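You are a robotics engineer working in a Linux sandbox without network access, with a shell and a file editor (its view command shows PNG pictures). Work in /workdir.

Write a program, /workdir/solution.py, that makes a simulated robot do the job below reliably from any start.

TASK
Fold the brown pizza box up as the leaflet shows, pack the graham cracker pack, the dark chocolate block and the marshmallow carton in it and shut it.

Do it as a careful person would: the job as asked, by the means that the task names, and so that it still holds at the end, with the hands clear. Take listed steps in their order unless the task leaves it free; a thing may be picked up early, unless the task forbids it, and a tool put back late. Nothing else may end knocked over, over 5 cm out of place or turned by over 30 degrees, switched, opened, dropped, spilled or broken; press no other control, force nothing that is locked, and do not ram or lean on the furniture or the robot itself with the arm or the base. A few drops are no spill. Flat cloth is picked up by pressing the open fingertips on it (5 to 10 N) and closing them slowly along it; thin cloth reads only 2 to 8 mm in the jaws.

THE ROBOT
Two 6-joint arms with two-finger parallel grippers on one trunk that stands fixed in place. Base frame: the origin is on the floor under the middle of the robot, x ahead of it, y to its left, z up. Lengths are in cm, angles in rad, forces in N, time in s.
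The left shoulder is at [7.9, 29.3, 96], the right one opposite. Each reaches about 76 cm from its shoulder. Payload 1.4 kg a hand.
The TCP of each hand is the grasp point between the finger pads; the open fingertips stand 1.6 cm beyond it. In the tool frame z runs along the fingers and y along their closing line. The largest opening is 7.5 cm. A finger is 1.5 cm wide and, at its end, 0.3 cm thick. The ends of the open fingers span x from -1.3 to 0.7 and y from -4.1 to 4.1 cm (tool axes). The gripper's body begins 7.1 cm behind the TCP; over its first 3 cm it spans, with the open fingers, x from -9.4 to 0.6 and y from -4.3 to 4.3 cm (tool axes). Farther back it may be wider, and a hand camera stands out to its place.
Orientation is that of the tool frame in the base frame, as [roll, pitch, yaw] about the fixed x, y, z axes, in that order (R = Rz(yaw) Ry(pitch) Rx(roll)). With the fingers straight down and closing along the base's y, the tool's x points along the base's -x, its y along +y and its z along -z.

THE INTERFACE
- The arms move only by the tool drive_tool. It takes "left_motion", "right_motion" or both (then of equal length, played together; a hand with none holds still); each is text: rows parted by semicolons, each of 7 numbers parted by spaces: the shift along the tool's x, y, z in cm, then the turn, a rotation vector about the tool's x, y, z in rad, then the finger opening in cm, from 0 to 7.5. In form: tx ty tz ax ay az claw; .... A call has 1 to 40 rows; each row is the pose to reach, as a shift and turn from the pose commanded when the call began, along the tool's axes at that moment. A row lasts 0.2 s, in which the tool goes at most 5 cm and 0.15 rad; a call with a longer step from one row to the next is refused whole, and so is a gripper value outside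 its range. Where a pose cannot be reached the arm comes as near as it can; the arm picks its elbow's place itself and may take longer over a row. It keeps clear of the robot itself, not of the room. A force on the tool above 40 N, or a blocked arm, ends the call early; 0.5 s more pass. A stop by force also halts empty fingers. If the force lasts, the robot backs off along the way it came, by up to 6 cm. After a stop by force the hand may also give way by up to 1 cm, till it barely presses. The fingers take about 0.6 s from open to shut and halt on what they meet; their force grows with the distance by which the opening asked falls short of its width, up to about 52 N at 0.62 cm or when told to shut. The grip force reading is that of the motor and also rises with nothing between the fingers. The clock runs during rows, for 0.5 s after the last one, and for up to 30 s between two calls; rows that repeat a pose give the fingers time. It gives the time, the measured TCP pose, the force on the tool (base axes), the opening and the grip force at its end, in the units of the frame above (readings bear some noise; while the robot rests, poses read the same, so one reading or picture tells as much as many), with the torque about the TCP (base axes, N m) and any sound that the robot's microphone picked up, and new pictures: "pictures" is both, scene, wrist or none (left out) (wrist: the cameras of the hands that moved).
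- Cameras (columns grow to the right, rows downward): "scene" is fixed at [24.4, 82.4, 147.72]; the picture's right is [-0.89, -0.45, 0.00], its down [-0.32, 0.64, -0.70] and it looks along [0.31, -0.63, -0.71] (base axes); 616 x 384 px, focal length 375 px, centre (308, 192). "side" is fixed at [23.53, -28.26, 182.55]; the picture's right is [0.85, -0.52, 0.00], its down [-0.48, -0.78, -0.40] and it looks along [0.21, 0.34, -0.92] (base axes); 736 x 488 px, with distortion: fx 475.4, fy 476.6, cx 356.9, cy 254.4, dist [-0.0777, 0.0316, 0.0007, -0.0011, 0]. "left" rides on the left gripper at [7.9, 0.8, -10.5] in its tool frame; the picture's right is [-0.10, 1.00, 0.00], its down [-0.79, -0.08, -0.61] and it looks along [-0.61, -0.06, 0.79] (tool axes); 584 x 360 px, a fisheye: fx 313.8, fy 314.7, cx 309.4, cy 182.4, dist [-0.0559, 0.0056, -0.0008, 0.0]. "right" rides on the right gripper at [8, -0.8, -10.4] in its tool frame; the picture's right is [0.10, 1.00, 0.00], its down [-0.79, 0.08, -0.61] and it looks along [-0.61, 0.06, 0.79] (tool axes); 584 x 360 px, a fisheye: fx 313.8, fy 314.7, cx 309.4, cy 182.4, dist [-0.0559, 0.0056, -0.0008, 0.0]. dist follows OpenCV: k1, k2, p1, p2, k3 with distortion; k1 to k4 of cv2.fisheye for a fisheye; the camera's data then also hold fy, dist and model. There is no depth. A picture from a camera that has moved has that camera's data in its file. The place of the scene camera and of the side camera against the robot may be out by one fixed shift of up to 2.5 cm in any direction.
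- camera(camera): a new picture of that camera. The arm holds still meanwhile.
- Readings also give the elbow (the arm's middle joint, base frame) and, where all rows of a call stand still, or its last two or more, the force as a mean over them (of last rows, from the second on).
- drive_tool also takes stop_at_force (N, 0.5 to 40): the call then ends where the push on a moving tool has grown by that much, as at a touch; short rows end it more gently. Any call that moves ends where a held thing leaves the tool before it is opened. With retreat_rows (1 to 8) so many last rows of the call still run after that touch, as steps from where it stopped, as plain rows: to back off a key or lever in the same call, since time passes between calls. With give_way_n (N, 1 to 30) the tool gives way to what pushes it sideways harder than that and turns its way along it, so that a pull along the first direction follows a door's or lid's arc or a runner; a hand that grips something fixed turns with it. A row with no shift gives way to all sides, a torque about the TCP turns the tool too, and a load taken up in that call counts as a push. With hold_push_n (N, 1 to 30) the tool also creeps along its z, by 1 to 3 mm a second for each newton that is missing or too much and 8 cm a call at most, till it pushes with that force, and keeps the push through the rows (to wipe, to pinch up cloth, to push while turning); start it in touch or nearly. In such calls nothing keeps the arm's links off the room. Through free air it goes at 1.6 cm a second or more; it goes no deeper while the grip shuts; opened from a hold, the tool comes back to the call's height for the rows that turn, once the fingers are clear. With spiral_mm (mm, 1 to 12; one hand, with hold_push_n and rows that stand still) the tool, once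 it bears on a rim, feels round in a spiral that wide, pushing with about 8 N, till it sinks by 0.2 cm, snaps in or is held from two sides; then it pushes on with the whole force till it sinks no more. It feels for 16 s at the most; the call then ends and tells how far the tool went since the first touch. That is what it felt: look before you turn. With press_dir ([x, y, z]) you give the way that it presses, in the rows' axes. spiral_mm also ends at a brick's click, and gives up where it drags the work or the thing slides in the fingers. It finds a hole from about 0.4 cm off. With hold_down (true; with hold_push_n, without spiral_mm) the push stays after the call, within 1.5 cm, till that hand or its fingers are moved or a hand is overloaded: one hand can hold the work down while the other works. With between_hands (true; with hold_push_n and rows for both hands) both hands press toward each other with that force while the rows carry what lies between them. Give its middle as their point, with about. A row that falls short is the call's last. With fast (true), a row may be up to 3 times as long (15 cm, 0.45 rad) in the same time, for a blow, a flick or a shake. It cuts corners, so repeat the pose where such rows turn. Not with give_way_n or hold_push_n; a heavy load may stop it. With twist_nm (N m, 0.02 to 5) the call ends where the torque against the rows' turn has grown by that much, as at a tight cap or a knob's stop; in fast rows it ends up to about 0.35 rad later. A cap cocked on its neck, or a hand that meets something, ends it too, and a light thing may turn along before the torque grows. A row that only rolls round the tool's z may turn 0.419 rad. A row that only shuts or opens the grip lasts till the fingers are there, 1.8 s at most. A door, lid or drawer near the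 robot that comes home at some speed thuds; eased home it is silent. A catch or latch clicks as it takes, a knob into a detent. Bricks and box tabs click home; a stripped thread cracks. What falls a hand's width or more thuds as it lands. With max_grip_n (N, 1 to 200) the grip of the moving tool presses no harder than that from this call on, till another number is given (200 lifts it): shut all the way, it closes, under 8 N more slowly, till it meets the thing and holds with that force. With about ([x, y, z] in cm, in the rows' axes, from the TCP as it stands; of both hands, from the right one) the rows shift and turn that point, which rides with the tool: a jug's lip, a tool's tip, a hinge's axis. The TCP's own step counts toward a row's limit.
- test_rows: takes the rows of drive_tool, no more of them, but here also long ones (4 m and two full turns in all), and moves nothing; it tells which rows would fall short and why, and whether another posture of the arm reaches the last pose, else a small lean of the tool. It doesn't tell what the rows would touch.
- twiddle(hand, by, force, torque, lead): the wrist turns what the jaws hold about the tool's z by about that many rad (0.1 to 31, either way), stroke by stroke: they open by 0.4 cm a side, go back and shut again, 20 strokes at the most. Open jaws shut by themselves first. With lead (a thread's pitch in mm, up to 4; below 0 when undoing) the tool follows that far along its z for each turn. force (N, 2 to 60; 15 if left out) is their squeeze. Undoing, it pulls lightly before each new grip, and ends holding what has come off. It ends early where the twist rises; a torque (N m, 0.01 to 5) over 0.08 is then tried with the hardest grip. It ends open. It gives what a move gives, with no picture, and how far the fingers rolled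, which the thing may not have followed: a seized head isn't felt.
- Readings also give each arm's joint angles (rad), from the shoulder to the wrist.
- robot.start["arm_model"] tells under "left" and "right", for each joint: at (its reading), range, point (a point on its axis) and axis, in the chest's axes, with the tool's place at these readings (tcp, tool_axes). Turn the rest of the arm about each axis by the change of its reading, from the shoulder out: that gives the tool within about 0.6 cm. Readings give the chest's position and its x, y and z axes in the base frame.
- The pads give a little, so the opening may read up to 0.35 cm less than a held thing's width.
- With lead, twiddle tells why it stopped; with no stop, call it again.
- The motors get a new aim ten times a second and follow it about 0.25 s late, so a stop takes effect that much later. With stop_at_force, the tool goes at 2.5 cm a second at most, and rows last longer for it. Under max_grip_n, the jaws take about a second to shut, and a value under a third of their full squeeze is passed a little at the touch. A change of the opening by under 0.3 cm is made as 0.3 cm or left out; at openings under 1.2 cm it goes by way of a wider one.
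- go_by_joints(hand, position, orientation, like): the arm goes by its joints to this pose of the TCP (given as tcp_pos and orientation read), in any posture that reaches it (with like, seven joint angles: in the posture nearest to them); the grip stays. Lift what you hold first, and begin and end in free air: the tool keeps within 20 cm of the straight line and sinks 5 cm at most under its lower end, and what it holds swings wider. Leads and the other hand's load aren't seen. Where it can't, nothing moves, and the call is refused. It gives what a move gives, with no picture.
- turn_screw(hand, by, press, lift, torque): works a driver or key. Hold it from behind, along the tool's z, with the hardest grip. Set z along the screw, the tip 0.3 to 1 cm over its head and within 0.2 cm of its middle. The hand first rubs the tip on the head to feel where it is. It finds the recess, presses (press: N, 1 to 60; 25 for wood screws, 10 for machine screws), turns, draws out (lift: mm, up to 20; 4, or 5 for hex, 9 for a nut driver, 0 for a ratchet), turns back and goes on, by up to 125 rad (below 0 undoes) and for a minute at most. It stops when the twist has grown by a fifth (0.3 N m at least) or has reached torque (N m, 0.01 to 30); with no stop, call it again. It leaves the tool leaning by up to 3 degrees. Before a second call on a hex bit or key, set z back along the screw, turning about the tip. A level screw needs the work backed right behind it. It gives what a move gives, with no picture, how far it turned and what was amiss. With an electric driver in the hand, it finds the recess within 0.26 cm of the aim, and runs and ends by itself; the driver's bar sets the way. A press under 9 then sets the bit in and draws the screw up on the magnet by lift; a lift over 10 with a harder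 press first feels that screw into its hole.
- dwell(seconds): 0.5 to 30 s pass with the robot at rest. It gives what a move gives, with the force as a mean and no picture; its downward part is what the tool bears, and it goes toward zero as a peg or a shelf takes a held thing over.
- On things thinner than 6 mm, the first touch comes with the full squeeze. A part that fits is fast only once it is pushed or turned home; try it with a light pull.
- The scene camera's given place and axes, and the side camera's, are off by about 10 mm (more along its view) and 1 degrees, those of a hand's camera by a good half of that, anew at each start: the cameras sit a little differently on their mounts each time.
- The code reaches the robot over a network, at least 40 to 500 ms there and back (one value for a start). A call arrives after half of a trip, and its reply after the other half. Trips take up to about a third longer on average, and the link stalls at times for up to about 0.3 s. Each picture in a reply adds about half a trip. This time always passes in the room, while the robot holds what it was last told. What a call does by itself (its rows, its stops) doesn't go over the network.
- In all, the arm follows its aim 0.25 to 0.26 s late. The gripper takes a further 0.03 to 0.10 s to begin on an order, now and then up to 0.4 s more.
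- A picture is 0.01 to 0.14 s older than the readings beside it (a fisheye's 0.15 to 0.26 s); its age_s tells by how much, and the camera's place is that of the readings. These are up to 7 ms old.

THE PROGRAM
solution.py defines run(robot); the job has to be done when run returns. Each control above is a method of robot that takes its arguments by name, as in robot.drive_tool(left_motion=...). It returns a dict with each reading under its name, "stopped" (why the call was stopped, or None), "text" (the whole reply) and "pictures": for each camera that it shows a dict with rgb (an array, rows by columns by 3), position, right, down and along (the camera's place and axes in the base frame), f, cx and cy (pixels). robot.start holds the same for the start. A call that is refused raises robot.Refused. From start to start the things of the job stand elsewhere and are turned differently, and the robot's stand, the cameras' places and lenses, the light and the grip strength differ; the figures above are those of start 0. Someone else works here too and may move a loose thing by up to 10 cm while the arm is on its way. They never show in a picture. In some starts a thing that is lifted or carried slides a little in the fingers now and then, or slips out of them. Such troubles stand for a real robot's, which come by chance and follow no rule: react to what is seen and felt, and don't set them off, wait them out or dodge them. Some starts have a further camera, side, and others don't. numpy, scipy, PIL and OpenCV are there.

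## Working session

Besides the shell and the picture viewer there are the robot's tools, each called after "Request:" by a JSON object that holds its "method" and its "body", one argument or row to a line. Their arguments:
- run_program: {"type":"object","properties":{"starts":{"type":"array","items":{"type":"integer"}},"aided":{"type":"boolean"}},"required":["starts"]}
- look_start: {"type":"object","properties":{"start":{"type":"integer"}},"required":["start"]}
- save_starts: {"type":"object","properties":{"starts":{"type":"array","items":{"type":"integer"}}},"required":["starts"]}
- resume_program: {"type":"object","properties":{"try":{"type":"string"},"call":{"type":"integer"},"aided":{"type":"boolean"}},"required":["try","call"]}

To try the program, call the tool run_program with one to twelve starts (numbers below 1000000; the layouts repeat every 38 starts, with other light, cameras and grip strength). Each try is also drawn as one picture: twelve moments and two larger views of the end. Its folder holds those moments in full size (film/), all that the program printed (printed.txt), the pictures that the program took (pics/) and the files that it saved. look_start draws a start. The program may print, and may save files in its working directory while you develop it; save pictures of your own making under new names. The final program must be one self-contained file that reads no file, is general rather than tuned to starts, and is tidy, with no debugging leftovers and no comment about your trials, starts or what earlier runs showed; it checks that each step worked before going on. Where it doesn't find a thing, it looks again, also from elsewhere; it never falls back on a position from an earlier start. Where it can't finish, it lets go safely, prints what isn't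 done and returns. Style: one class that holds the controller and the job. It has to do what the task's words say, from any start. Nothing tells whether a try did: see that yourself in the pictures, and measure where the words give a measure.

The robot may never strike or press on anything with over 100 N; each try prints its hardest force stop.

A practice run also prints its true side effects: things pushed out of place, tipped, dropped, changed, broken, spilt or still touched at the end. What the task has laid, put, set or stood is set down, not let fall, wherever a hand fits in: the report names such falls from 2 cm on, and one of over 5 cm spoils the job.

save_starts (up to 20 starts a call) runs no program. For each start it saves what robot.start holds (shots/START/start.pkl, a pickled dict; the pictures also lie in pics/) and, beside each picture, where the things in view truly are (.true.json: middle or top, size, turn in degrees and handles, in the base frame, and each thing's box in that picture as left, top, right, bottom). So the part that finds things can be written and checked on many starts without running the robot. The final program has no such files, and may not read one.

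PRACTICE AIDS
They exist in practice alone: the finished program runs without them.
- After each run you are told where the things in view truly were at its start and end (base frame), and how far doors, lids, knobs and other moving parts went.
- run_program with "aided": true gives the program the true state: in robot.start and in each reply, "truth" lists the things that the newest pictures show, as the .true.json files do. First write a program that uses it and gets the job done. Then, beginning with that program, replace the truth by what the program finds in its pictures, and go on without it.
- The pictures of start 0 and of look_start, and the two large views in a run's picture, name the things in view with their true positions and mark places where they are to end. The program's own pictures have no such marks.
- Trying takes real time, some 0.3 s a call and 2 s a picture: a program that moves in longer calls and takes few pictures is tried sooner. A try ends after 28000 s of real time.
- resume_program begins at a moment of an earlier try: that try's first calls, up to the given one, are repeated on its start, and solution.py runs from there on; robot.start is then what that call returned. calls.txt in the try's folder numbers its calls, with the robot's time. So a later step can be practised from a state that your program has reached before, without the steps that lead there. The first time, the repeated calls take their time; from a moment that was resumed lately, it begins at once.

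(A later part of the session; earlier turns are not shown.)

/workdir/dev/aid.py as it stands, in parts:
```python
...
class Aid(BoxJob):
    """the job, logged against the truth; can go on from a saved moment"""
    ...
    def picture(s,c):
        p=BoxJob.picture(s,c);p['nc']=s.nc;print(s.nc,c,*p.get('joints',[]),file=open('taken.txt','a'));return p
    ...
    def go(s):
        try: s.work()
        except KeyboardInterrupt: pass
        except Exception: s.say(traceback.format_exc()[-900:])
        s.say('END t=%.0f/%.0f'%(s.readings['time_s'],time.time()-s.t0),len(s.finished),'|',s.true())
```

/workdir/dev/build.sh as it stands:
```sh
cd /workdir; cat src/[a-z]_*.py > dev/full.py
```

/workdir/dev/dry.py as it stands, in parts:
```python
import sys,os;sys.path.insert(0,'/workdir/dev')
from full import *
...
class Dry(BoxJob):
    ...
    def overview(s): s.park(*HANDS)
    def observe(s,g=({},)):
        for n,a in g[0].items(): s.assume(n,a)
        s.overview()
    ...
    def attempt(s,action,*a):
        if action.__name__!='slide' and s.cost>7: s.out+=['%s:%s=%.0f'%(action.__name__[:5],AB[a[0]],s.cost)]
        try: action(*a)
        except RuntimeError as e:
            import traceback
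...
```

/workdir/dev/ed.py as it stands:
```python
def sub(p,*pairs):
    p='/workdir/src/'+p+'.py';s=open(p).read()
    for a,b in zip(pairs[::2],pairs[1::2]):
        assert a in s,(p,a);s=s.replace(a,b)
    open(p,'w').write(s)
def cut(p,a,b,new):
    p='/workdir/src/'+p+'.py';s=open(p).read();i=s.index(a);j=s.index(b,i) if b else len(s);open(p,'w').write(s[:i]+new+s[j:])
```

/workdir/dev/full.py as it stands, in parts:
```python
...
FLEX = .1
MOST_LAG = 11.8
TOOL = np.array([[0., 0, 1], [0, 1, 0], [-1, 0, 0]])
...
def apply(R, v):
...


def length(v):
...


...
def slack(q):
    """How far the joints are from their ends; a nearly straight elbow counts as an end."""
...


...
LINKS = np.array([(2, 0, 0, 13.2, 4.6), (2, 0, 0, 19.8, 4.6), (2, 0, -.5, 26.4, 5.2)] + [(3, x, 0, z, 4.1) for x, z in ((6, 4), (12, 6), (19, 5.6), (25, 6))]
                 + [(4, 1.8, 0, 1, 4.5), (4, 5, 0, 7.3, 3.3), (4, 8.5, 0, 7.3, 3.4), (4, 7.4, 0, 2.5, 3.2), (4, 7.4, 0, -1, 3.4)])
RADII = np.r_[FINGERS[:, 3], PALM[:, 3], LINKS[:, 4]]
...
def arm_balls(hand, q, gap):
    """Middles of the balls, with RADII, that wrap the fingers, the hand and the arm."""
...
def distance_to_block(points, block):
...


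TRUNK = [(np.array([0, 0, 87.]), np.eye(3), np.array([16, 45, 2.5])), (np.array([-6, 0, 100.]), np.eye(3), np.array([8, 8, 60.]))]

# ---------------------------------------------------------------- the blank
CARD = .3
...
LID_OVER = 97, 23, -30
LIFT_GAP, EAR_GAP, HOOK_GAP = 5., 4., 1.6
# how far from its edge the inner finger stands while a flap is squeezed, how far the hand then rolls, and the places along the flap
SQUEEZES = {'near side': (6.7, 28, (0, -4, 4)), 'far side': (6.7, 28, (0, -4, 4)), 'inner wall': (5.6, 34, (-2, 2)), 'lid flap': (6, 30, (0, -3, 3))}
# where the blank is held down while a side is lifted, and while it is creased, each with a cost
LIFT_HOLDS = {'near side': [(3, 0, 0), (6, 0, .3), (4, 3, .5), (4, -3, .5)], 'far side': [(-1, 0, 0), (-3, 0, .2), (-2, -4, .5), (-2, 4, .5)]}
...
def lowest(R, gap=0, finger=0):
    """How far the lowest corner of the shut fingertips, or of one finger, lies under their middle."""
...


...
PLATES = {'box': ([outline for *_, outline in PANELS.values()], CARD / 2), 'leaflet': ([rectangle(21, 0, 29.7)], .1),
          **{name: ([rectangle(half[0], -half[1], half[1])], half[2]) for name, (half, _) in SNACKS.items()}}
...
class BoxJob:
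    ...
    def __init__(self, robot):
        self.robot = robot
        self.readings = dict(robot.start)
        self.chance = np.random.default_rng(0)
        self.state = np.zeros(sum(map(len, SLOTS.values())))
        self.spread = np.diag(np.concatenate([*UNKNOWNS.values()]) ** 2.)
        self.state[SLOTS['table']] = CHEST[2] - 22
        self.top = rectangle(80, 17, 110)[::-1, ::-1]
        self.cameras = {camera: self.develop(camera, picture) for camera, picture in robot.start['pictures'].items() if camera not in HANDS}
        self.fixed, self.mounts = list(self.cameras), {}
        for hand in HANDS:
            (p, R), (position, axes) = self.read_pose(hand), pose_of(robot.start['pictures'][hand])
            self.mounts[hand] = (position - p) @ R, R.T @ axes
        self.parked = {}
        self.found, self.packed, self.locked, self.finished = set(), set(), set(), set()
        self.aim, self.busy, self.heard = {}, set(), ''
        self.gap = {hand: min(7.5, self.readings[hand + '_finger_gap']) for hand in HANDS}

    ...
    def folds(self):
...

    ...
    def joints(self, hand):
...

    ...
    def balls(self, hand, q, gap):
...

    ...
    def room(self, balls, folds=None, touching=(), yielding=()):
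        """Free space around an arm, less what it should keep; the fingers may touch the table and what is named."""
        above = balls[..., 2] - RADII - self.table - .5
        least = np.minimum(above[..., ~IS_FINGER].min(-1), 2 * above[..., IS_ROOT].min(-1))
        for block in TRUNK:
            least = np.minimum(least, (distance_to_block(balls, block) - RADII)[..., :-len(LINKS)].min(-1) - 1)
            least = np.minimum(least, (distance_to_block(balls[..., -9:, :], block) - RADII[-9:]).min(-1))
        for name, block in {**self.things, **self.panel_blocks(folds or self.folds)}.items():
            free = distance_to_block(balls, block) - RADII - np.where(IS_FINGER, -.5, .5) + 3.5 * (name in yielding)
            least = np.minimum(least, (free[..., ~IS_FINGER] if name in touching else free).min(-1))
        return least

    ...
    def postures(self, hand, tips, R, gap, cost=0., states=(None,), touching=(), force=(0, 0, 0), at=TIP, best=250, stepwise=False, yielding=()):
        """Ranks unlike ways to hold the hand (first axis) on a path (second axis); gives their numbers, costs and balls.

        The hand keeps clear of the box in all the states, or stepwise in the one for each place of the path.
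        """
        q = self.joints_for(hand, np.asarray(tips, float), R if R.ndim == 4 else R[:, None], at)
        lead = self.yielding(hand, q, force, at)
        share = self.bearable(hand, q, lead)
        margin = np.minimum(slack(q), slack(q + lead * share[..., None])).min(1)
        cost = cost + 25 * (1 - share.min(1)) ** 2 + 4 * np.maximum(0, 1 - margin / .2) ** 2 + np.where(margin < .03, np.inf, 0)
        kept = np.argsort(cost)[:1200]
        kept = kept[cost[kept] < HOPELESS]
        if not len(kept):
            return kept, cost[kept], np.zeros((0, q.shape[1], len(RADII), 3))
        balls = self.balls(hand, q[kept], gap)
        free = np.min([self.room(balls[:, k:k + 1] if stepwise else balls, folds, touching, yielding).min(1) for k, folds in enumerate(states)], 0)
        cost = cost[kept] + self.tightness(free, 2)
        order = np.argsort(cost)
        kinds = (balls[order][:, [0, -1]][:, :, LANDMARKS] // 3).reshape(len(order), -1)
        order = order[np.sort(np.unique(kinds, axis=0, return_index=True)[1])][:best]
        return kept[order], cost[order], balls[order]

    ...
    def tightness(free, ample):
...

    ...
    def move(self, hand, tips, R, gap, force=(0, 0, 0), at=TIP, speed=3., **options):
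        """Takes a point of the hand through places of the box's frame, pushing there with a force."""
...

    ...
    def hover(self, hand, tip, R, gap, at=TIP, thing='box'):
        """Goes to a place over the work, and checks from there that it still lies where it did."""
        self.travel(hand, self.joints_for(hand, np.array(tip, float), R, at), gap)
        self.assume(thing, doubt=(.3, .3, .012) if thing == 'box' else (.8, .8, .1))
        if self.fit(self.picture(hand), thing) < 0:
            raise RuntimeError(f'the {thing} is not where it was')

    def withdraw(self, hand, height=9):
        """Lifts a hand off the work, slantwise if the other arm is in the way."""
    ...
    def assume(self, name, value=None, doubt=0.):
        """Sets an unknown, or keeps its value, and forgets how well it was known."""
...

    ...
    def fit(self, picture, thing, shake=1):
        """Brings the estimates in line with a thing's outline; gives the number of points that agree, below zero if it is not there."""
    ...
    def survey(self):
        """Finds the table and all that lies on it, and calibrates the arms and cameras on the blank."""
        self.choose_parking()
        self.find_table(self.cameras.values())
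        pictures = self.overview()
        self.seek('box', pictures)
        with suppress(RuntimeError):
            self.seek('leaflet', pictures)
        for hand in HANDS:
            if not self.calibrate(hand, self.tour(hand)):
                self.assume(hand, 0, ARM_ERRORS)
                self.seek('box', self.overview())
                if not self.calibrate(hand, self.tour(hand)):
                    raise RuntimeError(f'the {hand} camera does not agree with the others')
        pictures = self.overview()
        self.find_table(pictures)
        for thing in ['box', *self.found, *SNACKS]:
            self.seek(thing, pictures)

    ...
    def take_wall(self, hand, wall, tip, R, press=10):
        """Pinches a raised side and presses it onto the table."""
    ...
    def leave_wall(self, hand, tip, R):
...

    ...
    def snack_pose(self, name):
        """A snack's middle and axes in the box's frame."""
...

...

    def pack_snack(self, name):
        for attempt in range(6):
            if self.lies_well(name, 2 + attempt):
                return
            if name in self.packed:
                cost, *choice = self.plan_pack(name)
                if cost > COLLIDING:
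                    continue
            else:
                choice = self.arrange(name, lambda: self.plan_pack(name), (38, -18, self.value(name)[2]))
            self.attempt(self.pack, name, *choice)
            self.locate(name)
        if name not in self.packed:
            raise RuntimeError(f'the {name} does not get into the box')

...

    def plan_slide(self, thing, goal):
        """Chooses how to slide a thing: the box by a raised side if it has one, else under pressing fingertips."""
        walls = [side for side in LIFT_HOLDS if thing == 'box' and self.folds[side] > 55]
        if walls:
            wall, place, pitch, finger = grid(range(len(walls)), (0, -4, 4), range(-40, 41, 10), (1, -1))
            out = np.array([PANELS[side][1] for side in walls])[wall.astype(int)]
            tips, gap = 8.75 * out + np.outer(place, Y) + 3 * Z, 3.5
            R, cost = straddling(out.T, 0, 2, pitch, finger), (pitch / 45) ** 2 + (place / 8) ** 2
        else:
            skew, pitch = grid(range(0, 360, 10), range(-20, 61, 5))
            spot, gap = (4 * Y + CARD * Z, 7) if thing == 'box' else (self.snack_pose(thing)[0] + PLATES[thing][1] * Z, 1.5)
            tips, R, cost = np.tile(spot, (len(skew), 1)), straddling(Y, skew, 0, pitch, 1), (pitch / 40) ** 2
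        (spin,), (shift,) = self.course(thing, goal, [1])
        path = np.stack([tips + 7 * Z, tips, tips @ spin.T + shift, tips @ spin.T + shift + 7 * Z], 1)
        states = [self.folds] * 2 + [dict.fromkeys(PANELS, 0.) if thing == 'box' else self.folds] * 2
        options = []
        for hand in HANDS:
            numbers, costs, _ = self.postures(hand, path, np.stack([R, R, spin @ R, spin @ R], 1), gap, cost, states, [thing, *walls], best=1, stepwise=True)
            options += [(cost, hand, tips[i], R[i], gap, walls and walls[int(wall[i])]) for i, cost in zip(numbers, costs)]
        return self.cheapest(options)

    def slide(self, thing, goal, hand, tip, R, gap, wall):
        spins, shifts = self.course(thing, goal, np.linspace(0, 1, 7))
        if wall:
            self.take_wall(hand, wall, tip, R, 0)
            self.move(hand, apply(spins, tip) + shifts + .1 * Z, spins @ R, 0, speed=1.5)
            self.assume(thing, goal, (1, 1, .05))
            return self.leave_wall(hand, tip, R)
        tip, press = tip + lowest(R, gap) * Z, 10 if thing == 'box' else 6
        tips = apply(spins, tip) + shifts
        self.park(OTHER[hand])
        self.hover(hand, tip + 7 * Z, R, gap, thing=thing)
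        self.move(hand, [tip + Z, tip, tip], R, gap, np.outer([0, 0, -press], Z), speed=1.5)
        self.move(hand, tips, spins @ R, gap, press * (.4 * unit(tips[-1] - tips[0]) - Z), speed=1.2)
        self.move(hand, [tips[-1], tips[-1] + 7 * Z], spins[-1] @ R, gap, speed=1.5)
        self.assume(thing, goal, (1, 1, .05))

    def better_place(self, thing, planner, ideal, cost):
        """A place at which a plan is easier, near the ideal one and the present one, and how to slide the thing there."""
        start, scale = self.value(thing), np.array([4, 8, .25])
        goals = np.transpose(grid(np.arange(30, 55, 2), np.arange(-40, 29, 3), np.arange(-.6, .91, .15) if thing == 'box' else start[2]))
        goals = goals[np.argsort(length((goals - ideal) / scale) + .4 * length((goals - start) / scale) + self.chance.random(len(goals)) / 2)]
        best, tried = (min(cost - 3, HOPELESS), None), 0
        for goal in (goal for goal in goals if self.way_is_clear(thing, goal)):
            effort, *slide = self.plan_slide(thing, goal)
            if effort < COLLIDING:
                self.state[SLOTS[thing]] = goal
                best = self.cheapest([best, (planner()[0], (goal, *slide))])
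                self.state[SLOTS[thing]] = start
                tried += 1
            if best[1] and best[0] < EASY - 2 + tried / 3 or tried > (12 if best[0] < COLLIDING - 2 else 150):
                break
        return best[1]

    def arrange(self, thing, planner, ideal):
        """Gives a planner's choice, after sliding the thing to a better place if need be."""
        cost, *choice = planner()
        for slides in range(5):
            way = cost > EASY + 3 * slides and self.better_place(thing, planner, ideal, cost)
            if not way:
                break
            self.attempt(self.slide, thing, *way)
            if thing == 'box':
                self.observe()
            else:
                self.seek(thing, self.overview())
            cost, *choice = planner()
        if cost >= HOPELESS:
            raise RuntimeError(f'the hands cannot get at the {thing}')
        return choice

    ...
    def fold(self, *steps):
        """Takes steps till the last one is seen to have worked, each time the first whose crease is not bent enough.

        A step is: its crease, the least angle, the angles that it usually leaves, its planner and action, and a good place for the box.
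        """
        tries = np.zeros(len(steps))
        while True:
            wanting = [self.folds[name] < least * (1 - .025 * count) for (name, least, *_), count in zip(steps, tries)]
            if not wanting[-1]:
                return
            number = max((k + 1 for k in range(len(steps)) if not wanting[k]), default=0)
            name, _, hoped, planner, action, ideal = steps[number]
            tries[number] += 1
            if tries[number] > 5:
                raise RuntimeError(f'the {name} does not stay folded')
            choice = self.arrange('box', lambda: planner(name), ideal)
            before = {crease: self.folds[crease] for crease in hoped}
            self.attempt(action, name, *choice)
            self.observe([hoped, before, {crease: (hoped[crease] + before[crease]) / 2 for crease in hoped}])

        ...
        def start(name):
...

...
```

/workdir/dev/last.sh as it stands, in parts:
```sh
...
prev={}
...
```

```bash
cd /workdir; cat > dev/e1.py <<'E'
import sys;sys.path.insert(0,'dev')
from ed import *
sub('a_head',"MOST_LAG = 11.8","MOST_LAG = 11.",
"TRUNK = [(np.array([0, 0, 87.]), np.eye(3), np.array([16, 45, 2.5])), (np.array([-6, 0, 100.]), np.eye(3), np.array([8, 8, 60.]))]\n",
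'''def clear_of_trunk(balls):
    """Free space between the robot's body and a hand and forearm, less what they should keep."""
    blocks = ((0, 0, 82), (16.5, 45, 5.5)), ((-6, 0, 100), (8, 13, 60)), ((6, 30, 92), (8, 7, 7)), ((6, -30, 92), (8, 7, 7))
    outer = np.r_[:len(RADII) - len(LINKS), -7:0]
    return np.min([(distance_to_block(balls[..., outer, :], (middle, np.eye(3), half)) - RADII[outer]).min(-1) for middle, half in blocks], 0) - .3

''')
sub('c_rig',"""        for block in TRUNK:
            least = np.minimum(least, (distance_to_block(balls, block) - RADII)[..., :-len(LINKS)].min(-1) - 1)
            least = np.minimum(least, (distance_to_block(balls[..., -9:, :], block) - RADII[-9:]).min(-1))
""","""        least = np.minimum(least, clear_of_trunk(balls))
""",
"""        margin = np.minimum(slack(q), slack(q + lead * share[..., None])).min(1)
""","""        aim = q + lead * share[..., None]
        margin = np.minimum(slack(q), slack(aim)).min(1)
        cost = cost + sum(2.5 * (length(q[:, 0] - old) < .3) for which, old in self.tried if which == hand)
""",
"""        cost = cost[kept] + self.tightness(free, 2)
""","""        if np.any(force):
            free = np.minimum(free, clear_of_trunk(arm_balls(hand, aim[kept], gap)).min(1))
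        cost = cost[kept] + self.tightness(free, 2)
""",
"self.aim, self.busy, self.heard = {}, set(), ''","self.aim, self.busy, self.tried, self.heard = {}, set(), [], ''",
"""        self.assume(thing, doubt=(.3, .3, .012) if thing == 'box' else (.8, .8, .1))
        if self.fit(self.picture(hand), thing) < 0:
            raise RuntimeError(f'the {thing} is not where it was')
""","""        self.assume(thing, doubt=(.3, .3, .012) if thing == 'box' else (.8, .8, .1))
        if self.fit(self.picture(hand), thing) < 0:
            raise RuntimeError(f'the {thing} is not where it was')
        self.tried.append((hand, self.joints(hand)))
""")
sub('d_see',"""            pictures = self.overview()
        else:
            raise RuntimeError('the box does not look as it should')""","""            pictures = self.overview()
            guesses = [{**{name: angle for name, angle in self.folds.items() if angle > 5 and name not in self.locked}, **guess} for guess in guesses]
        else:
            raise RuntimeError('the box does not look as it should')""")
sub('k_job',"""        if wall:
            self.take_wall(hand, wall, tip, R, 0)
            self.move(hand, apply(spins, tip) + shifts + .1 * Z, spins @ R, 0, speed=1.5)
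            self.assume(thing, goal, (1, 1, .05))
            return self.leave_wall(hand, tip, R)
        tip, press = tip + lowest(R, gap) * Z, 10 if thing == 'box' else 6
        tips = apply(spins, tip) + shifts
""","""        if wall:
            angle = self.folds[wall]
            self.take_wall(hand, wall, tip, R, 0)
            self.move(hand, apply(spins, tip) + shifts + .1 * Z, spins @ R, 0, speed=1.5)
            self.assume(thing, goal, (1, 1, .05))
            self.assume(wall, angle, 3)
            return self.leave_wall(hand, tip, R)
        tip, press = tip + lowest(R, gap) * Z, 12 if thing == 'box' else 6
        tips = tip + SLIP * shifts
""",
"self.move(hand, tips, spins @ R, gap, press","self.move(hand, tips, R, gap, press",
"self.move(hand, [tips[-1], tips[-1] + 7 * Z], spins[-1] @ R, gap, speed=1.5)","self.move(hand, [tips[-1], tips[-1] + 7 * Z], R, gap, speed=1.5)",
"spot, gap = (4 * Y + CARD * Z, 7) if thing == 'box' else (self.snack_pose(thing)[0] + PLATES[thing][1] * Z, 1.5)",
"spot, gap = CARD * Z if thing == 'box' else self.snack_pose(thing)[0] + PLATES[thing][1] * Z, 1.5",
"""        path = np.stack([tips + 7 * Z, tips, tips @ spin.T + shift, tips @ spin.T + shift + 7 * Z], 1)
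""","""        ends = tips @ spin.T + shift if walls else tips + SLIP * shift
        path = np.stack([tips + 7 * Z, tips, ends, ends + 7 * Z], 1)
""",
"""        walls = [side for side in LIFT_HOLDS if thing == 'box' and self.folds[side] > 55]
""","""        walls = self.handles(thing)
""",
"""    def plan_slide(self""","""    def handles(self, thing):
        return [side for side in LIFT_HOLDS if thing == 'box' and self.folds[side] > 50]

    def plan_slide(self""",
"np.arange(-.6, .91, .15) if thing == 'box' else start[2]","np.arange(-.6, .91, .15) if self.handles(thing) else start[2]",
"gap, cost, states, [thing, *walls], best=1, stepwise=True)","gap, cost, states, [thing, *walls], -8 * Z, best=1, stepwise=True)",
"""                self.observe()
            else:""","""                self.observe([{side: self.folds[side] for side in self.handles(thing)}])
            else:""",
"""            tries[number] += 1
""","""            tries[number] += 1
            if tries[number] == 1:
                self.tried.clear()
""",
"""            self.attempt(self.slide, thing, *way)
""","""            self.attempt(self.slide, thing, *way)
            self.tried.clear()
""")
sub('a_head',"LIFT_GAP, EAR_GAP, HOOK_GAP = 5., 4., 1.6\n","LIFT_GAP, EAR_GAP, HOOK_GAP = 5., 4., 1.6\n# how much farther fingertips go than the thing that they drag\nSLIP = 1.2\n")
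sub('i_pack',"""    def pack_snack(self, name):
""","""    def pack_snack(self, name):
        self.tried.clear()
""")
E
python3 dev/e1.py; bash dev/build.sh; export OMP_NUM_THREADS=1; (python3 dev/dry.py 0 1 4 10 > /tmp/d1.txt 2>&1 &  python3 dev/dry.py 2 3 7 16 > /tmp/d2.txt 2>&1; wait); cat /tmp/d1.txt /tmp/d2.txt | cut -c1-700
```

```text
0 54s @53,23,0.5 [>42,11,0.5] raise:fs=8 [>40,11,0.2] [>44,8,0.6] [>44,8,0.2]
1 35s @34,9,0.2 [>38,8,0.2] [>38,8,0.0] [>44,8,0.6] [>44,8,0.3]
4 78s @52,11,0.4 [>44,17,0.4] raise:ns=14 [>40,17,0.2] [>44,17,-0.1] [>42,17,-0.1] [>40,8,-0.1] [>44,11,0.2] [>42,8,0.0] [>46,8,0.6] !shut_lid:l no free way for the left arm [1698, 29]
Giving up, as the hands cannot get at the box. Not done: raising the near side, raising the far side, creasing the near side, creasing the far side, loosening the inner wall, folding the near front ear, folding the far front ear, locking the front wall, folding the near back ear, folding the far back ear, raising the back wall, folding the near wing, folding the far wing, folding the lid flap, setting the box to be packed, packing the dark chocolate block, packing the marshmallow carton, packing the graham cracker pack, shutting the lid.
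10 18s @45,19,0.5
2 55s @38,19,0.1 [>38,17,-0.1] raise:fs=8 [>44,8,0.2] [>44,8,0.6] [>44,5,0.2]
3 66s @51,20,0.2 [>40,23,0.2] raise:ns=13 raise:fs=7 [>40,17,0.3] [>38,17,0.0] [>46,8,0.6] !shut_lid:l no free way for the left arm [1698, 29]
7 36s @30,7,0.5 [>38,11,0.5] [>42,11,0.2] [>40,11,0.0] [>44,8,0.5] [gcp25,-21>38,-19,3.0]
16 39s @45,21,-0.1 [>40,17,-0.1] raise:fs=7 [>44,11,0.2] [>46,8,0.5]
```

```bash
cd /workdir; cat > solution.py <<'E'
import sys
sys.path.insert(0,'/workdir/dev')
from aid import *
def run(robot):
    Aid(robot).go()
E
mkdir -p /tmp/dry1; cp dev/full.py dev/cam.py /tmp/dry1/; sed "s#/workdir/dev#/tmp/dry1#" dev/dry.py > /tmp/dry1/dry.py; export OMP_NUM_THREADS=1; nohup nice -n 19 python3 /tmp/dry1/dry.py 5 6 8 9 $(seq 11 15) $(seq 17 37) > /tmp/d3.txt 2>&1 &
```

```text
(no output)
```

Request:
{"method": "run_program", "body": {
  "starts": [0,1,2,7],
  "aided": true
}}

```text
start 0: the program ran to its end; ended at 741 s after 292 calls; force stops 0; side effects: none; picture: runs/075_start0/film.png
truly, at the start (base frame, cm): brown pizza box middle [53.1, 22.7, 74.1], turned 26.0 degrees; graham cracker pack middle [43.5, -20.8, 75.1], turned 113.0 degrees; brown pizza box inside top [53.0, 22.9, 74.3], turned 26.0 degrees; dark chocolate block middle [57.6, -28.4, 74.8], turned 78.0 degrees; marshmallow carton middle [62.4, -11.9, 75.3], turned -113.0 degrees; brown pizza box left side middle [42.8, 17.8, 74.1], turned to -0.0 degrees (shut 90.0, open 0.0); brown pizza box left back ear middle [37.7, 28.3, 74.1], turned to 0.0 degrees (shut 90.0, open 0.0); brown pizza box left front ear middle [48.0, 7.2, 74.1], turned to -0.0 degrees (shut 90.0, open 0.0); brown pizza box back wall middle [47.9, 33.5, 74.1], turned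 to -0.0 degrees (shut 90.0, open 0.0); brown pizza box front wall middle [58.3, 12.0, 74.1], turned to -0.0 degrees (shut 90.0, open 0.0); brown pizza box left lid wing middle [33.5, 39.5, 74.1], turned to 0.0 degrees (shut 90.0, open 0.0); brown pizza box wall top middle [59.7, 9.2, 74.1], turned to -0.0 degrees (shut 90.0, open 0.0); brown pizza box inner wall middle [61.0, 6.5, 74.1], turned to -0.0 degrees (shut 90.0, open 0.0); brown pizza box lid middle [42.9, 43.7, 74.1], turned to 0.0 degrees (shut 90.0, open 0.0); brown pizza box right side middle [63.4, 27.7, 74.1], turned to -0.0 degrees (shut 90.0, open 0.0); brown pizza box right back ear middle [58.2, 38.3, 74.1], turned to 0.0 degrees (shut 90.0, open 0.0)
truly, at the end (base frame, cm): brown pizza box middle [40.5, 9.8, 74.2], turned 19.0 degrees; graham cracker pack middle [43.5, -20.8, 75.1], turned 113.0 degrees; brown pizza box inside top [40.5, 10.0, 74.3], turned 19.0 degrees; dark chocolate block middle [57.6, -28.4, 74.8], turned 78.0 degrees; marshmallow carton middle [62.4, -11.9, 75.3], turned -113.0 degrees; brown pizza box left lid wing middle [23.0, 28.7, 74.2], turned to 0.0 degrees (shut 90.0, open 0.0); brown pizza box lid flap middle [29.3, 42.2, 74.2], turned to 0.0 degrees (shut 90.0, open 0.0); brown pizza box lid middle [32.9, 31.8, 74.1], turned to 0.0 degrees (shut 90.0, open 0.0); brown pizza box left back ear middle [27.9, 17.8, 76.9], turned to -13.4 degrees (shut 90.0, open 0.0); brown pizza box right lid wing middle [42.5, 35.6, 74.2], turned to 0.0 degrees (shut 90.0, open 0.0); brown pizza box back wall middle [36.6, 21.1, 74.2], turned to -0.0 degrees (shut 90.0, open 0.0); brown pizza box right back ear middle [45.2, 23.9, 76.9], turned to -1.1 degrees (shut 90.0, open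 0.0)
truly, parts that move: brown pizza box left side turns from 90 (shut) to 0 (open) degrees: -0 at the start, -0 to 150.5 on the way, 89.5 at the end; brown pizza box left back ear turns from 90 (shut) to 0 (open) degrees: 0 at the start, -36.8 to 0 on the way, -13.4 at the end; brown pizza box left front ear turns from 90 (shut) to 0 (open) degrees: -0 at the start, -36.4 to -0 on the way, -17.6 at the end; brown pizza box back wall turns from 90 (shut) to 0 (open) degrees: -0 at the start, -0.1 to 0.1 on the way, -0 at the end; brown pizza box front wall turns from 90 (shut) to 0 (open) degrees: -0 at the start, -0.1 to 0.1 on the way, -0 at the end; brown pizza box left lid wing turns from 90 (shut) to 0 (open) degrees: 0 at the start, 0 to 0 on the way, 0 at the end; brown pizza box wall top turns from 90 (shut) to 0 (open) degrees: -0 at the start, -0.1 to 7.7 on the way, 0.4 at the end; brown pizza box inner wall turns from 90 (shut) to 0 (open) degrees: -0 at the start, -0 to 28.1 on the way, 10.1 at the end
Starting this step afresh, as the box is not where it was.
Starting this step afresh, as the box is not where it was.
Starting this step afresh, as the box is not where it was.
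Starting this step afresh, as the box is not where it was.
Starting this step afresh, as the box is not where it was.
Giving up, as the far front ear does not stay folded. Not done: folding the far front ear, locking the front wall, folding the near back ear, folding the far back ear, raising the back wall, folding the near wing, folding the far wing, folding the lid flap, setting the box to be packed, packing the dark chocolate block, packing the marshmallow carton, packing the graham cracker pack, shutting the lid.

start 1: the program ran to its end; ended at 856 s after 326 calls; force stops 0; side effects: none; picture: runs/075_start1/film.png
truly, at the start (base frame, cm): brown pizza box middle [33.6, 8.8, 74.1], turned 9.0 degrees; graham cracker pack middle [25.8, -23.7, 75.1], turned -106.0 degrees; brown pizza box inside top [33.6, 8.9, 74.3], turned 9.0 degrees; dark chocolate block middle [37.5, -26.8, 74.8], turned -130.0 degrees; marshmallow carton middle [52.0, -22.6, 75.3], turned 39.0 degrees; brown pizza box left side middle [22.3, 7.1, 74.1], turned to -0.0 degrees (shut 90.0, open 0.0); brown pizza box left front ear middle [24.1, -4.6, 74.1], turned to -0.0 degrees (shut 90.0, open 0.0); brown pizza box front wall middle [35.4, -3.0, 74.1], turned to -0.0 degrees (shut 90.0, open 0.0); brown pizza box wall top middle [35.8, -6.1, 74.1], turned to -0.0 degrees (shut 90.0, open 0.0); brown pizza box inner wall middle [36.3, -9.1, 74.1], turned to -0.0 degrees (shut 90.0, open 0.0); brown pizza box left back ear middle [20.6, 18.7, 74.1], turned to 0.0 degrees (shut 90.0, open 0.0); brown pizza box back wall middle [31.8, 20.6, 74.1], turned to -0.0 degrees (shut 90.0, open 0.0); brown pizza box right side middle [44.9, 10.5, 74.1], turned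 to -0.0 degrees (shut 90.0, open 0.0); brown pizza box right front ear middle [46.6, -1.1, 74.1], turned to -0.0 degrees (shut 90.0, open 0.0); brown pizza box right back ear middle [43.1, 22.1, 74.1], turned to 0.0 degrees (shut 90.0, open 0.0); brown pizza box left lid wing middle [19.8, 30.6, 74.1], turned to 0.0 degrees (shut 90.0, open 0.0)
truly, at the end (base frame, cm): brown pizza box middle [37.6, 8.4, 74.2], turned 10.0 degrees; graham cracker pack middle [25.8, -23.7, 75.1], turned -106.0 degrees; brown pizza box inside top [37.6, 8.6, 74.3], turned 10.0 degrees; dark chocolate block middle [37.5, -26.8, 74.8], turned -130.0 degrees; marshmallow carton middle [52.0, -22.6, 75.3], turned 39.0 degrees; brown pizza box lid flap middle [31.6, 42.1, 74.2], turned to 0.0 degrees (shut 90.0, open 0.0); brown pizza box lid middle [33.5, 31.4, 74.1], turned to 0.0 degrees (shut 90.0, open 0.0); brown pizza box left lid wing middle [23.3, 29.9, 74.2], turned to 0.2 degrees (shut 90.0, open 0.0); brown pizza box right lid wing middle [43.7, 33.5, 74.2], turned to 0.1 degrees (shut 90.0, open 0.0); brown pizza box left back ear middle [24.5, 18.0, 75.0], turned to 0.4 degrees (shut 90.0, open 0.0); brown pizza box back wall middle [35.5, 20.1, 74.2], turned to -0.0 degrees (shut 90.0, open 0.0); brown pizza box right back ear middle [44.5, 21.6, 76.9], turned to -1.2 degrees (shut 90.0, open 0.0)
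truly, parts that move: brown pizza box left side turns from 90 (shut) to 0 (open) degrees: -0 at the start, -0 to 88.9 on the way, 18.3 at the end; brown pizza box left front ear turns from 90 (shut) to 0 (open) degrees: -0 at the start, -0 to 0.2 on the way, 0.2 at the end; brown pizza box front wall turns from 90 (shut) to 0 (open) degrees: -0 at the start, -0 to 0.3 on the way, 0 at the end; brown pizza box wall top turns from 90 (shut) to 0 (open) degrees: -0 at the start, -0.1 to -0 on the way, -0.1 at the end; brown pizza box inner wall turns from 90 (shut) to 0 (open) degrees: -0 at the start, -0 to 0.2 on the way, 0.1 at the end; brown pizza box left back ear turns from 90 (shut) to 0 (open) degrees: 0 at the start, 0 to 0.4 on the way, 0.4 at the end; brown pizza box back wall turns from 90 (shut) to 0 (open) degrees: -0 at the start, -0.6 to -0 on the way, -0 at the end; brown pizza box right side turns from 90 (shut) to 0 (open) degrees: -0 at the start, -0 to 139.6 on the way, 83 at the end
Starting this step afresh, as the left arm stopped: out of reach.
Giving up, as the near side does not stay folded. Not done: creasing the near side, creasing the far side, loosening the inner wall, folding the near front ear, folding the far front ear, locking the front wall, folding the near back ear, folding the far back ear, raising the back wall, folding the near wing, folding the far wing, folding the lid flap, setting the box to be packed, packing the dark chocolate block, packing the marshmallow carton, packing the graham cracker pack, shutting the lid.

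start 2: the program ran to its end; ended at 1916 s after 677 calls; force stops 0; side effects: none; picture: runs/075_start2/film.png
truly, at the start (base frame, cm): brown pizza box middle [38.1, 19.2, 74.1], turned 5.0 degrees; graham cracker pack middle [30.1, -14.4, 75.1], turned -160.0 degrees; brown pizza box inside top [38.1, 19.4, 74.3], turned 5.0 degrees; dark chocolate block middle [49.7, -20.2, 74.8], turned -37.0 degrees; marshmallow carton middle [47.6, -9.9, 75.3], turned -175.0 degrees; brown pizza box left side middle [26.8, 18.2, 74.1], turned to -0.0 degrees (shut 90.0, open 0.0); brown pizza box left front ear middle [27.8, 6.5, 74.1], turned to -0.0 degrees (shut 90.0, open 0.0); brown pizza box front wall middle [39.2, 7.3, 74.1], turned to -0.0 degrees (shut 90.0, open 0.0); brown pizza box wall top middle [39.4, 4.2, 74.1], turned to -0.0 degrees (shut 90.0, open 0.0); brown pizza box inner wall middle [39.7, 1.2, 74.1], turned to -0.0 degrees (shut 90.0, open 0.0); brown pizza box left back ear middle [25.8, 29.9, 74.1], turned to 0.0 degrees (shut 90.0, open 0.0); brown pizza box back wall middle [37.1, 31.1, 74.1], turned to -0.0 degrees (shut 90.0, open 0.0); brown pizza box right side middle [49.5, 20.2, 74.1], turned to -0.0 degrees (shut 90.0, open 0.0); brown pizza box right front ear middle [50.5, 8.4, 74.1], turned to -0.0 degrees (shut 90.0, open 0.0); brown pizza box right back ear middle [48.5, 31.9, 74.1], turned to 0.0 degrees (shut 90.0, open 0.0); brown pizza box left lid wing middle [25.8, 41.9, 74.1], turned to 0.0 degrees (shut 90.0, open 0.0)
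truly, at the end (base frame, cm): brown pizza box middle [44.2, 11.6, 74.1], turned 23.0 degrees; graham cracker pack middle [33.3, -5.2, 75.1], turned -155.0 degrees; brown pizza box inside top [44.2, 11.8, 74.3], turned 23.0 degrees; dark chocolate block middle [49.7, -20.2, 74.8], turned -37.0 degrees; marshmallow carton middle [47.6, -9.9, 75.3], turned -175.0 degrees; brown pizza box lid flap middle [31.1, 43.1, 74.6], turned to -8.7 degrees (shut 90.0, open 0.0); brown pizza box left lid wing middle [27.6, 30.3, 77.3], turned to 89.1 degrees (shut 90.0, open 0.0); brown pizza box lid middle [35.3, 33.1, 75.1], turned to -13.3 degrees (shut 90.0, open 0.0)
truly, parts that move: brown pizza box left side turns from 90 (shut) to 0 (open) degrees: -0 at the start, -0 to 151.2 on the way, 88.9 at the end; brown pizza box left front ear turns from 90 (shut) to 0 (open) degrees: -0 at the start, -38.9 to 164 on the way, 89.6 at the end; brown pizza box front wall turns from 90 (shut) to 0 (open) degrees: -0 at the start, -0.5 to 90.6 on the way, 89.5 at the end; brown pizza box wall top turns from 90 (shut) to 0 (open) degrees: -0 at the start, -0.2 to 97.4 on the way, 84.5 at the end; brown pizza box inner wall turns from 90 (shut) to 0 (open) degrees: -0 at the start, -0 to 114.6 on the way, 94.8 at the end; brown pizza box left back ear turns from 90 (shut) to 0 (open) degrees: 0 at the start, -39.3 to 155.1 on the way, 83 at the end; brown pizza box back wall turns from 90 (shut) to 0 (open) degrees: -0 at the start, -0.3 to 90.5 on the way, 12.1 at the end; brown pizza box right side turns from 90 (shut) to 0 (open) degrees: -0 at the start, -0 to 146.3 on the way, 88.9 at the end
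Starting this step afresh, as the box is not where it was.
Giving up, as the hands cannot get at the box. Not done: folding the lid flap, setting the box to be packed, packing the dark chocolate block, packing the marshmallow carton, packing the graham cracker pack, shutting the lid.

start 7: the program ran to its end; ended at 1839 s after 768 calls; force stops 0; side effects: none; picture: runs/075_start7/film.png
truly, at the start (base frame, cm): brown pizza box middle [30.1, 7.0, 74.1], turned 30.0 degrees; graham cracker pack middle [25.4, -20.9, 75.1], turned 174.0 degrees; brown pizza box inside top [30.0, 7.2, 74.3], turned 30.0 degrees; dark chocolate block middle [37.8, -36.0, 74.8], turned 140.0 degrees; marshmallow carton middle [49.3, -13.9, 75.3], turned -168.0 degrees; brown pizza box left side middle [20.2, 1.4, 74.1], turned to 0.0 degrees (shut 90.0, open 0.0); brown pizza box left front ear middle [26.0, -8.8, 74.1], turned to -0.0 degrees (shut 90.0, open 0.0); brown pizza box back wall middle [24.2, 17.4, 74.1], turned to -0.0 degrees (shut 90.0, open 0.0); brown pizza box inner wall middle [39.0, -8.6, 74.1], turned to -0.0 degrees (shut 90.0, open 0.0); brown pizza box left back ear middle [14.4, 11.6, 74.1], turned to 0.0 degrees (shut 90.0, open 0.0); brown pizza box front wall middle [36.0, -3.3, 74.1], turned to -0.0 degrees (shut 90.0, open 0.0); brown pizza box wall top middle [37.5, -6.0, 74.1], turned to -0.0 degrees (shut 90.0, open 0.0); brown pizza box right side middle [40.0, 12.7, 74.1], turned to -0.0 degrees (shut 90.0, open 0.0); brown pizza box right back ear middle [34.2, 22.9, 74.1], turned to 0.0 degrees (shut 90.0, open 0.0); brown pizza box right front ear middle [45.8, 2.5, 74.1], turned to -0.0 degrees (shut 90.0, open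 0.0); brown pizza box lid middle [18.5, 27.3, 74.1], turned to -0.0 degrees (shut 90.0, open 0.0)
truly, at the end (base frame, cm): brown pizza box middle [37.5, 19.7, 74.2], turned 35.0 degrees; graham cracker pack middle [25.4, -20.9, 75.1], turned 174.0 degrees; brown pizza box inside top [37.4, 19.9, 74.3], turned 35.0 degrees; dark chocolate block middle [37.8, -36.0, 74.8], turned 140.0 degrees; marshmallow carton middle [49.3, -13.9, 75.3], turned -168.0 degrees; brown pizza box lid flap middle [17.7, 47.7, 74.2], turned to 0.2 degrees (shut 90.0, open 0.0); brown pizza box right lid wing middle [32.3, 45.1, 74.2], turned to 0.3 degrees (shut 90.0, open 0.0); brown pizza box lid middle [24.0, 38.8, 74.1], turned to 0.0 degrees (shut 90.0, open 0.0); brown pizza box left lid wing middle [15.3, 33.1, 74.2], turned to 0.4 degrees (shut 90.0, open 0.0); brown pizza box right back ear middle [38.1, 34.6, 76.9], turned to -1.1 degrees (shut 90.0, open 0.0); brown pizza box back wall middle [30.6, 29.5, 74.1], turned to -0.0 degrees (shut 90.0, open 0.0); brown pizza box left back ear middle [22.5, 23.5, 76.6], turned to -10.5 degrees (shut 90.0, open 0.0); brown pizza box right side middle [44.8, 24.9, 76.9], turned to 82.6 degrees (shut 90.0, open 0.0); brown pizza box left side middle [29.7, 14.2, 76.8], turned to 71.1 degrees (shut 90.0, open 0.0)
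truly, parts that move: brown pizza box left side turns from 90 (shut) to 0 (open) degrees: 0 at the start, 0 to 148.9 on the way, 71.1 at the end; brown pizza box left front ear turns from 90 (shut) to 0 (open) degrees: -0 at the start, -30.1 to 0.6 on the way, -12.9 at the end; brown pizza box back wall turns from 90 (shut) to 0 (open) degrees: -0 at the start, -0.7 to 0.6 on the way, -0 at the end; brown pizza box inner wall turns from 90 (shut) to 0 (open) degrees: -0 at the start, -0 to 30.5 on the way, 11.2 at the end; brown pizza box left back ear turns from 90 (shut) to 0 (open) degrees: 0 at the start, -30.5 to 0 on the way, -10.5 at the end; brown pizza box front wall turns from 90 (shut) to 0 (open) degrees: -0 at the start, -0.1 to 1 on the way, 0.3 at the end; brown pizza box wall top turns from 90 (shut) to 0 (open) degrees: -0 at the start, -0.2 to 3 on the way, -0 at the end; brown pizza box right side turns from 90 (shut) to 0 (open) degrees: -0 at the start, -0 to 139.3 on the way, 82.6 at the end
Starting this step afresh, as the right arm stopped: stopped in row 4 (right hand): the arm was blocked (hand on something outside); the commanded pose is now the measured one.
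Starting this step afresh, as the box is not where it was.
Starting this step afresh, as the box is not where it was.
Starting this step afresh, as the box is not where it was.
Starting this step afresh, as the box is not where it was.
Giving up, as the near front ear does not stay folded. Not done: folding the near front ear, folding the far front ear, locking the front wall, folding the near back ear, folding the far back ear, raising the back wall, folding the near wing, folding the far wing, folding the lid flap, setting the box to be packed, packing the dark chocolate block, packing the marshmallow carton, packing the graham cracker pack, shutting the lid.
```

```bash
cd /workdir; for s in 0 1; do echo == $s; bash dev/last.sh 075_start$s | cut -c1-190; done
```

```text
== 0
#42 survey e[0.7 0.5 0.0] z74.35 [185, 86, 95, 113, 131, 166, 189, 141] [194, 131, 107, 154, 130, 107, 182, 99, 238, 238, 125, 139, 40, 47, 51, 52, 42, 40] | 53.1 22.7 y26 t0
#42 start_flap ns c0 l t=82/80
#59 seen e[0.6 0.5 -0.1] | 53.0 22.6 y26 t0 ns=12
#59 slide b [42 11 0.5] left t=121/136
#73 seen e[0.5 0.4 0.6] [152, -68, 151, -69, 156, 134, 41, 43, 52, 51, 33, 39] | 41.1 9.4 y17 t0
#73 raise_flap ns c5 l t=164/178
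#102 seen e[0.5 0.7 0.6] [-66, -81, 158, 217, 223, 237, 40, 48, 52, 52, 36, 40] | 40.9 9.7 y18 t0 ns=83 nfe=-1 nbe=-1
#102 start_flap fs c1 l t=245/285
#120 seen e[0.4 0.5 -0.3] | 41.2 9.8 y19 t0 fs=12
#120 raise_flap fs c7 l t=289/367
#149 seen e[0.6 0.6 0.4] [-55, 214, -55, 215, -30, 140, 41, 47, 52, 52, 35, 43] | 41.1 9.8 y18 t0 ns=82 fs=84 ffe=-1 fbe=-1
#149 crease ns c0 l t=389/508
#178 seen e[0.4 0.5 0.4] nfe+18 nbe+18 [-56, 200, -55, 192, 185, 144, 41, 47, 52, 52, 33, 44] | 41.0 9.7 y18 t0 ns=90 nfe=-18 nbe=-18
#178 start_flap iw c0 r t=458/601
#195 seen e[0.4 0.6 0.3] nfe+18 nbe+18 | 41.1 9.6 y18 t0 ns=89 fs=83 iw=10
#195 fold_ear nfe c2 r t=502/656
#218 seen e[0.4 0.5 0.3] ns-4 nfe+106 nbe+13 [-56, 187, 129, 183, 174, 181, 40, 47, 52, 52, 38, 40] | 40.5 9.8 y19 t0 ns=90 nbe=-13
#218 fold_ear ffe c6 r t=556/728
#221 TROUBLE the box is not where it was ['fold_ear:1343', 'take_wall:1293', 'hover:57'] | 
#232 seen e[0.5 0.6 0.3] nfe+106 nbe+13 | 
#232 fold_ear ffe c6 r t=590/759
#235 TROUBLE the box is not where it was ['fold_ear:1343', 'take_wall:1293', 'hover:57'] | 
#246 seen e[0.5 0.6 0.2] nfe+106 nbe+13 | 
#246 fold_ear ffe c6 r t=626/788
#249 TROUBLE the box is not where it was ['fold_ear:1343', 'take_wall:1293', 'hover:57'] | 
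#260 seen e[0.5 0.6 0.3] nfe+106 nbe+13 [123, 186, 125, 187, -27, 135, 40, 47, 52, 52, 32, 39] | 
#260 fold_ear ffe c6 r t=660/817
#263 TROUBLE the box is not where it was ['fold_ear:1343', 'take_wall:1293', 'hover:57'] | 
#274 seen e[0.5 0.6 0.3] nfe+106 nbe+13 | 
#274 fold_ear ffe c6 r t=694/849
#277 TROUBLE the box is not where it was ['fold_ear:1343', 'take_wall:1293', 'hover:57'] | 
#288 seen e[0.6 0.6 0.3] nfe+106 nbe+13 | 
#292 END t=741/888 7 | 
== 1
#43 survey e[-0.3 -0.3 -0.2] z74.45 [162, 87, 180, 117, 142, 124, 81, 146] [177, 118, 143, 106, 163, 116, 89, 103, 242, 239, -33, 158, 42, 48, 51, 52, 44, 29] | 33.6 8.8 y9 t0
#43 start_flap ns c2 l t=93/90
#60 seen e[-0.2 -0.3 0.5] | 33.5 8.7 y8 t0 ns=13
#60 slide b [38 8 0.1] left t=133/140
#74 seen e[-0.1 -0.3 -0.1] | 38.0 8.2 y11 t0
#74 raise_flap ns c3 l t=165/172
#79 >> left hand out of reach, approached as far as the arm can: row 13 (row 13: the arm would meet the other arm; short by 1.2 cm and 0.035 rad)
#79 TROUBLE the left arm stopped: out of reach ['raise_flap:1219', 'hover:57', 'hover:713'] | 
#82 >> left hand out of reach, approached as far as the arm can: row 1 (row 1: the arm would meet the other arm; short by 0.6 cm and 0.0 rad)
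#94 seen e[-0.1 -0.3 0.2] | 38.2 8.2 y11 t0
#94 raise_flap ns c3 r t=211/219
#125 seen e[-0.1 -0.4 0.1] | 37.4 7.9 y10 t0 ns=53
#125 start_flap fs c1 l t=302/301
#143 seen e[-0.1 -0.4 0.1] | 37.6 7.9 y10 t0 fs=12
#143 slide b [38 11 0] left t=355/381
#160 seen e[-0.1 -0.4 0.2] | ns=46
#160 raise_flap fs c9 r t=407/428
#190 seen e[0.2 -0.3 0.5] | 37.6 8.4 y10 t0 fs=83 ffe=-1 fbe=-1
#190 crease ns c0 l t=504/574
#216 seen e[-0.1 -0.3 0.2] | 37.7 8.4 y10 t0 ns=30
#216 crease ns c0 l t=570/663
#242 seen e[0 -0.4 0.1] | 37.6 8.4 y10 t0 ns=21
#242 crease ns c0 r t=634/747
#269 seen e[0 -0.3 0.1] | ns=19
#269 crease ns c0 l t=710/829
#295 seen e[0.0 -0.4 0.2] | ns=18
#295 crease ns c0 r t=774/912
#322 seen e[-0.1 -0.3 0.0] | 
#326 END t=856/1003 3 | 
```

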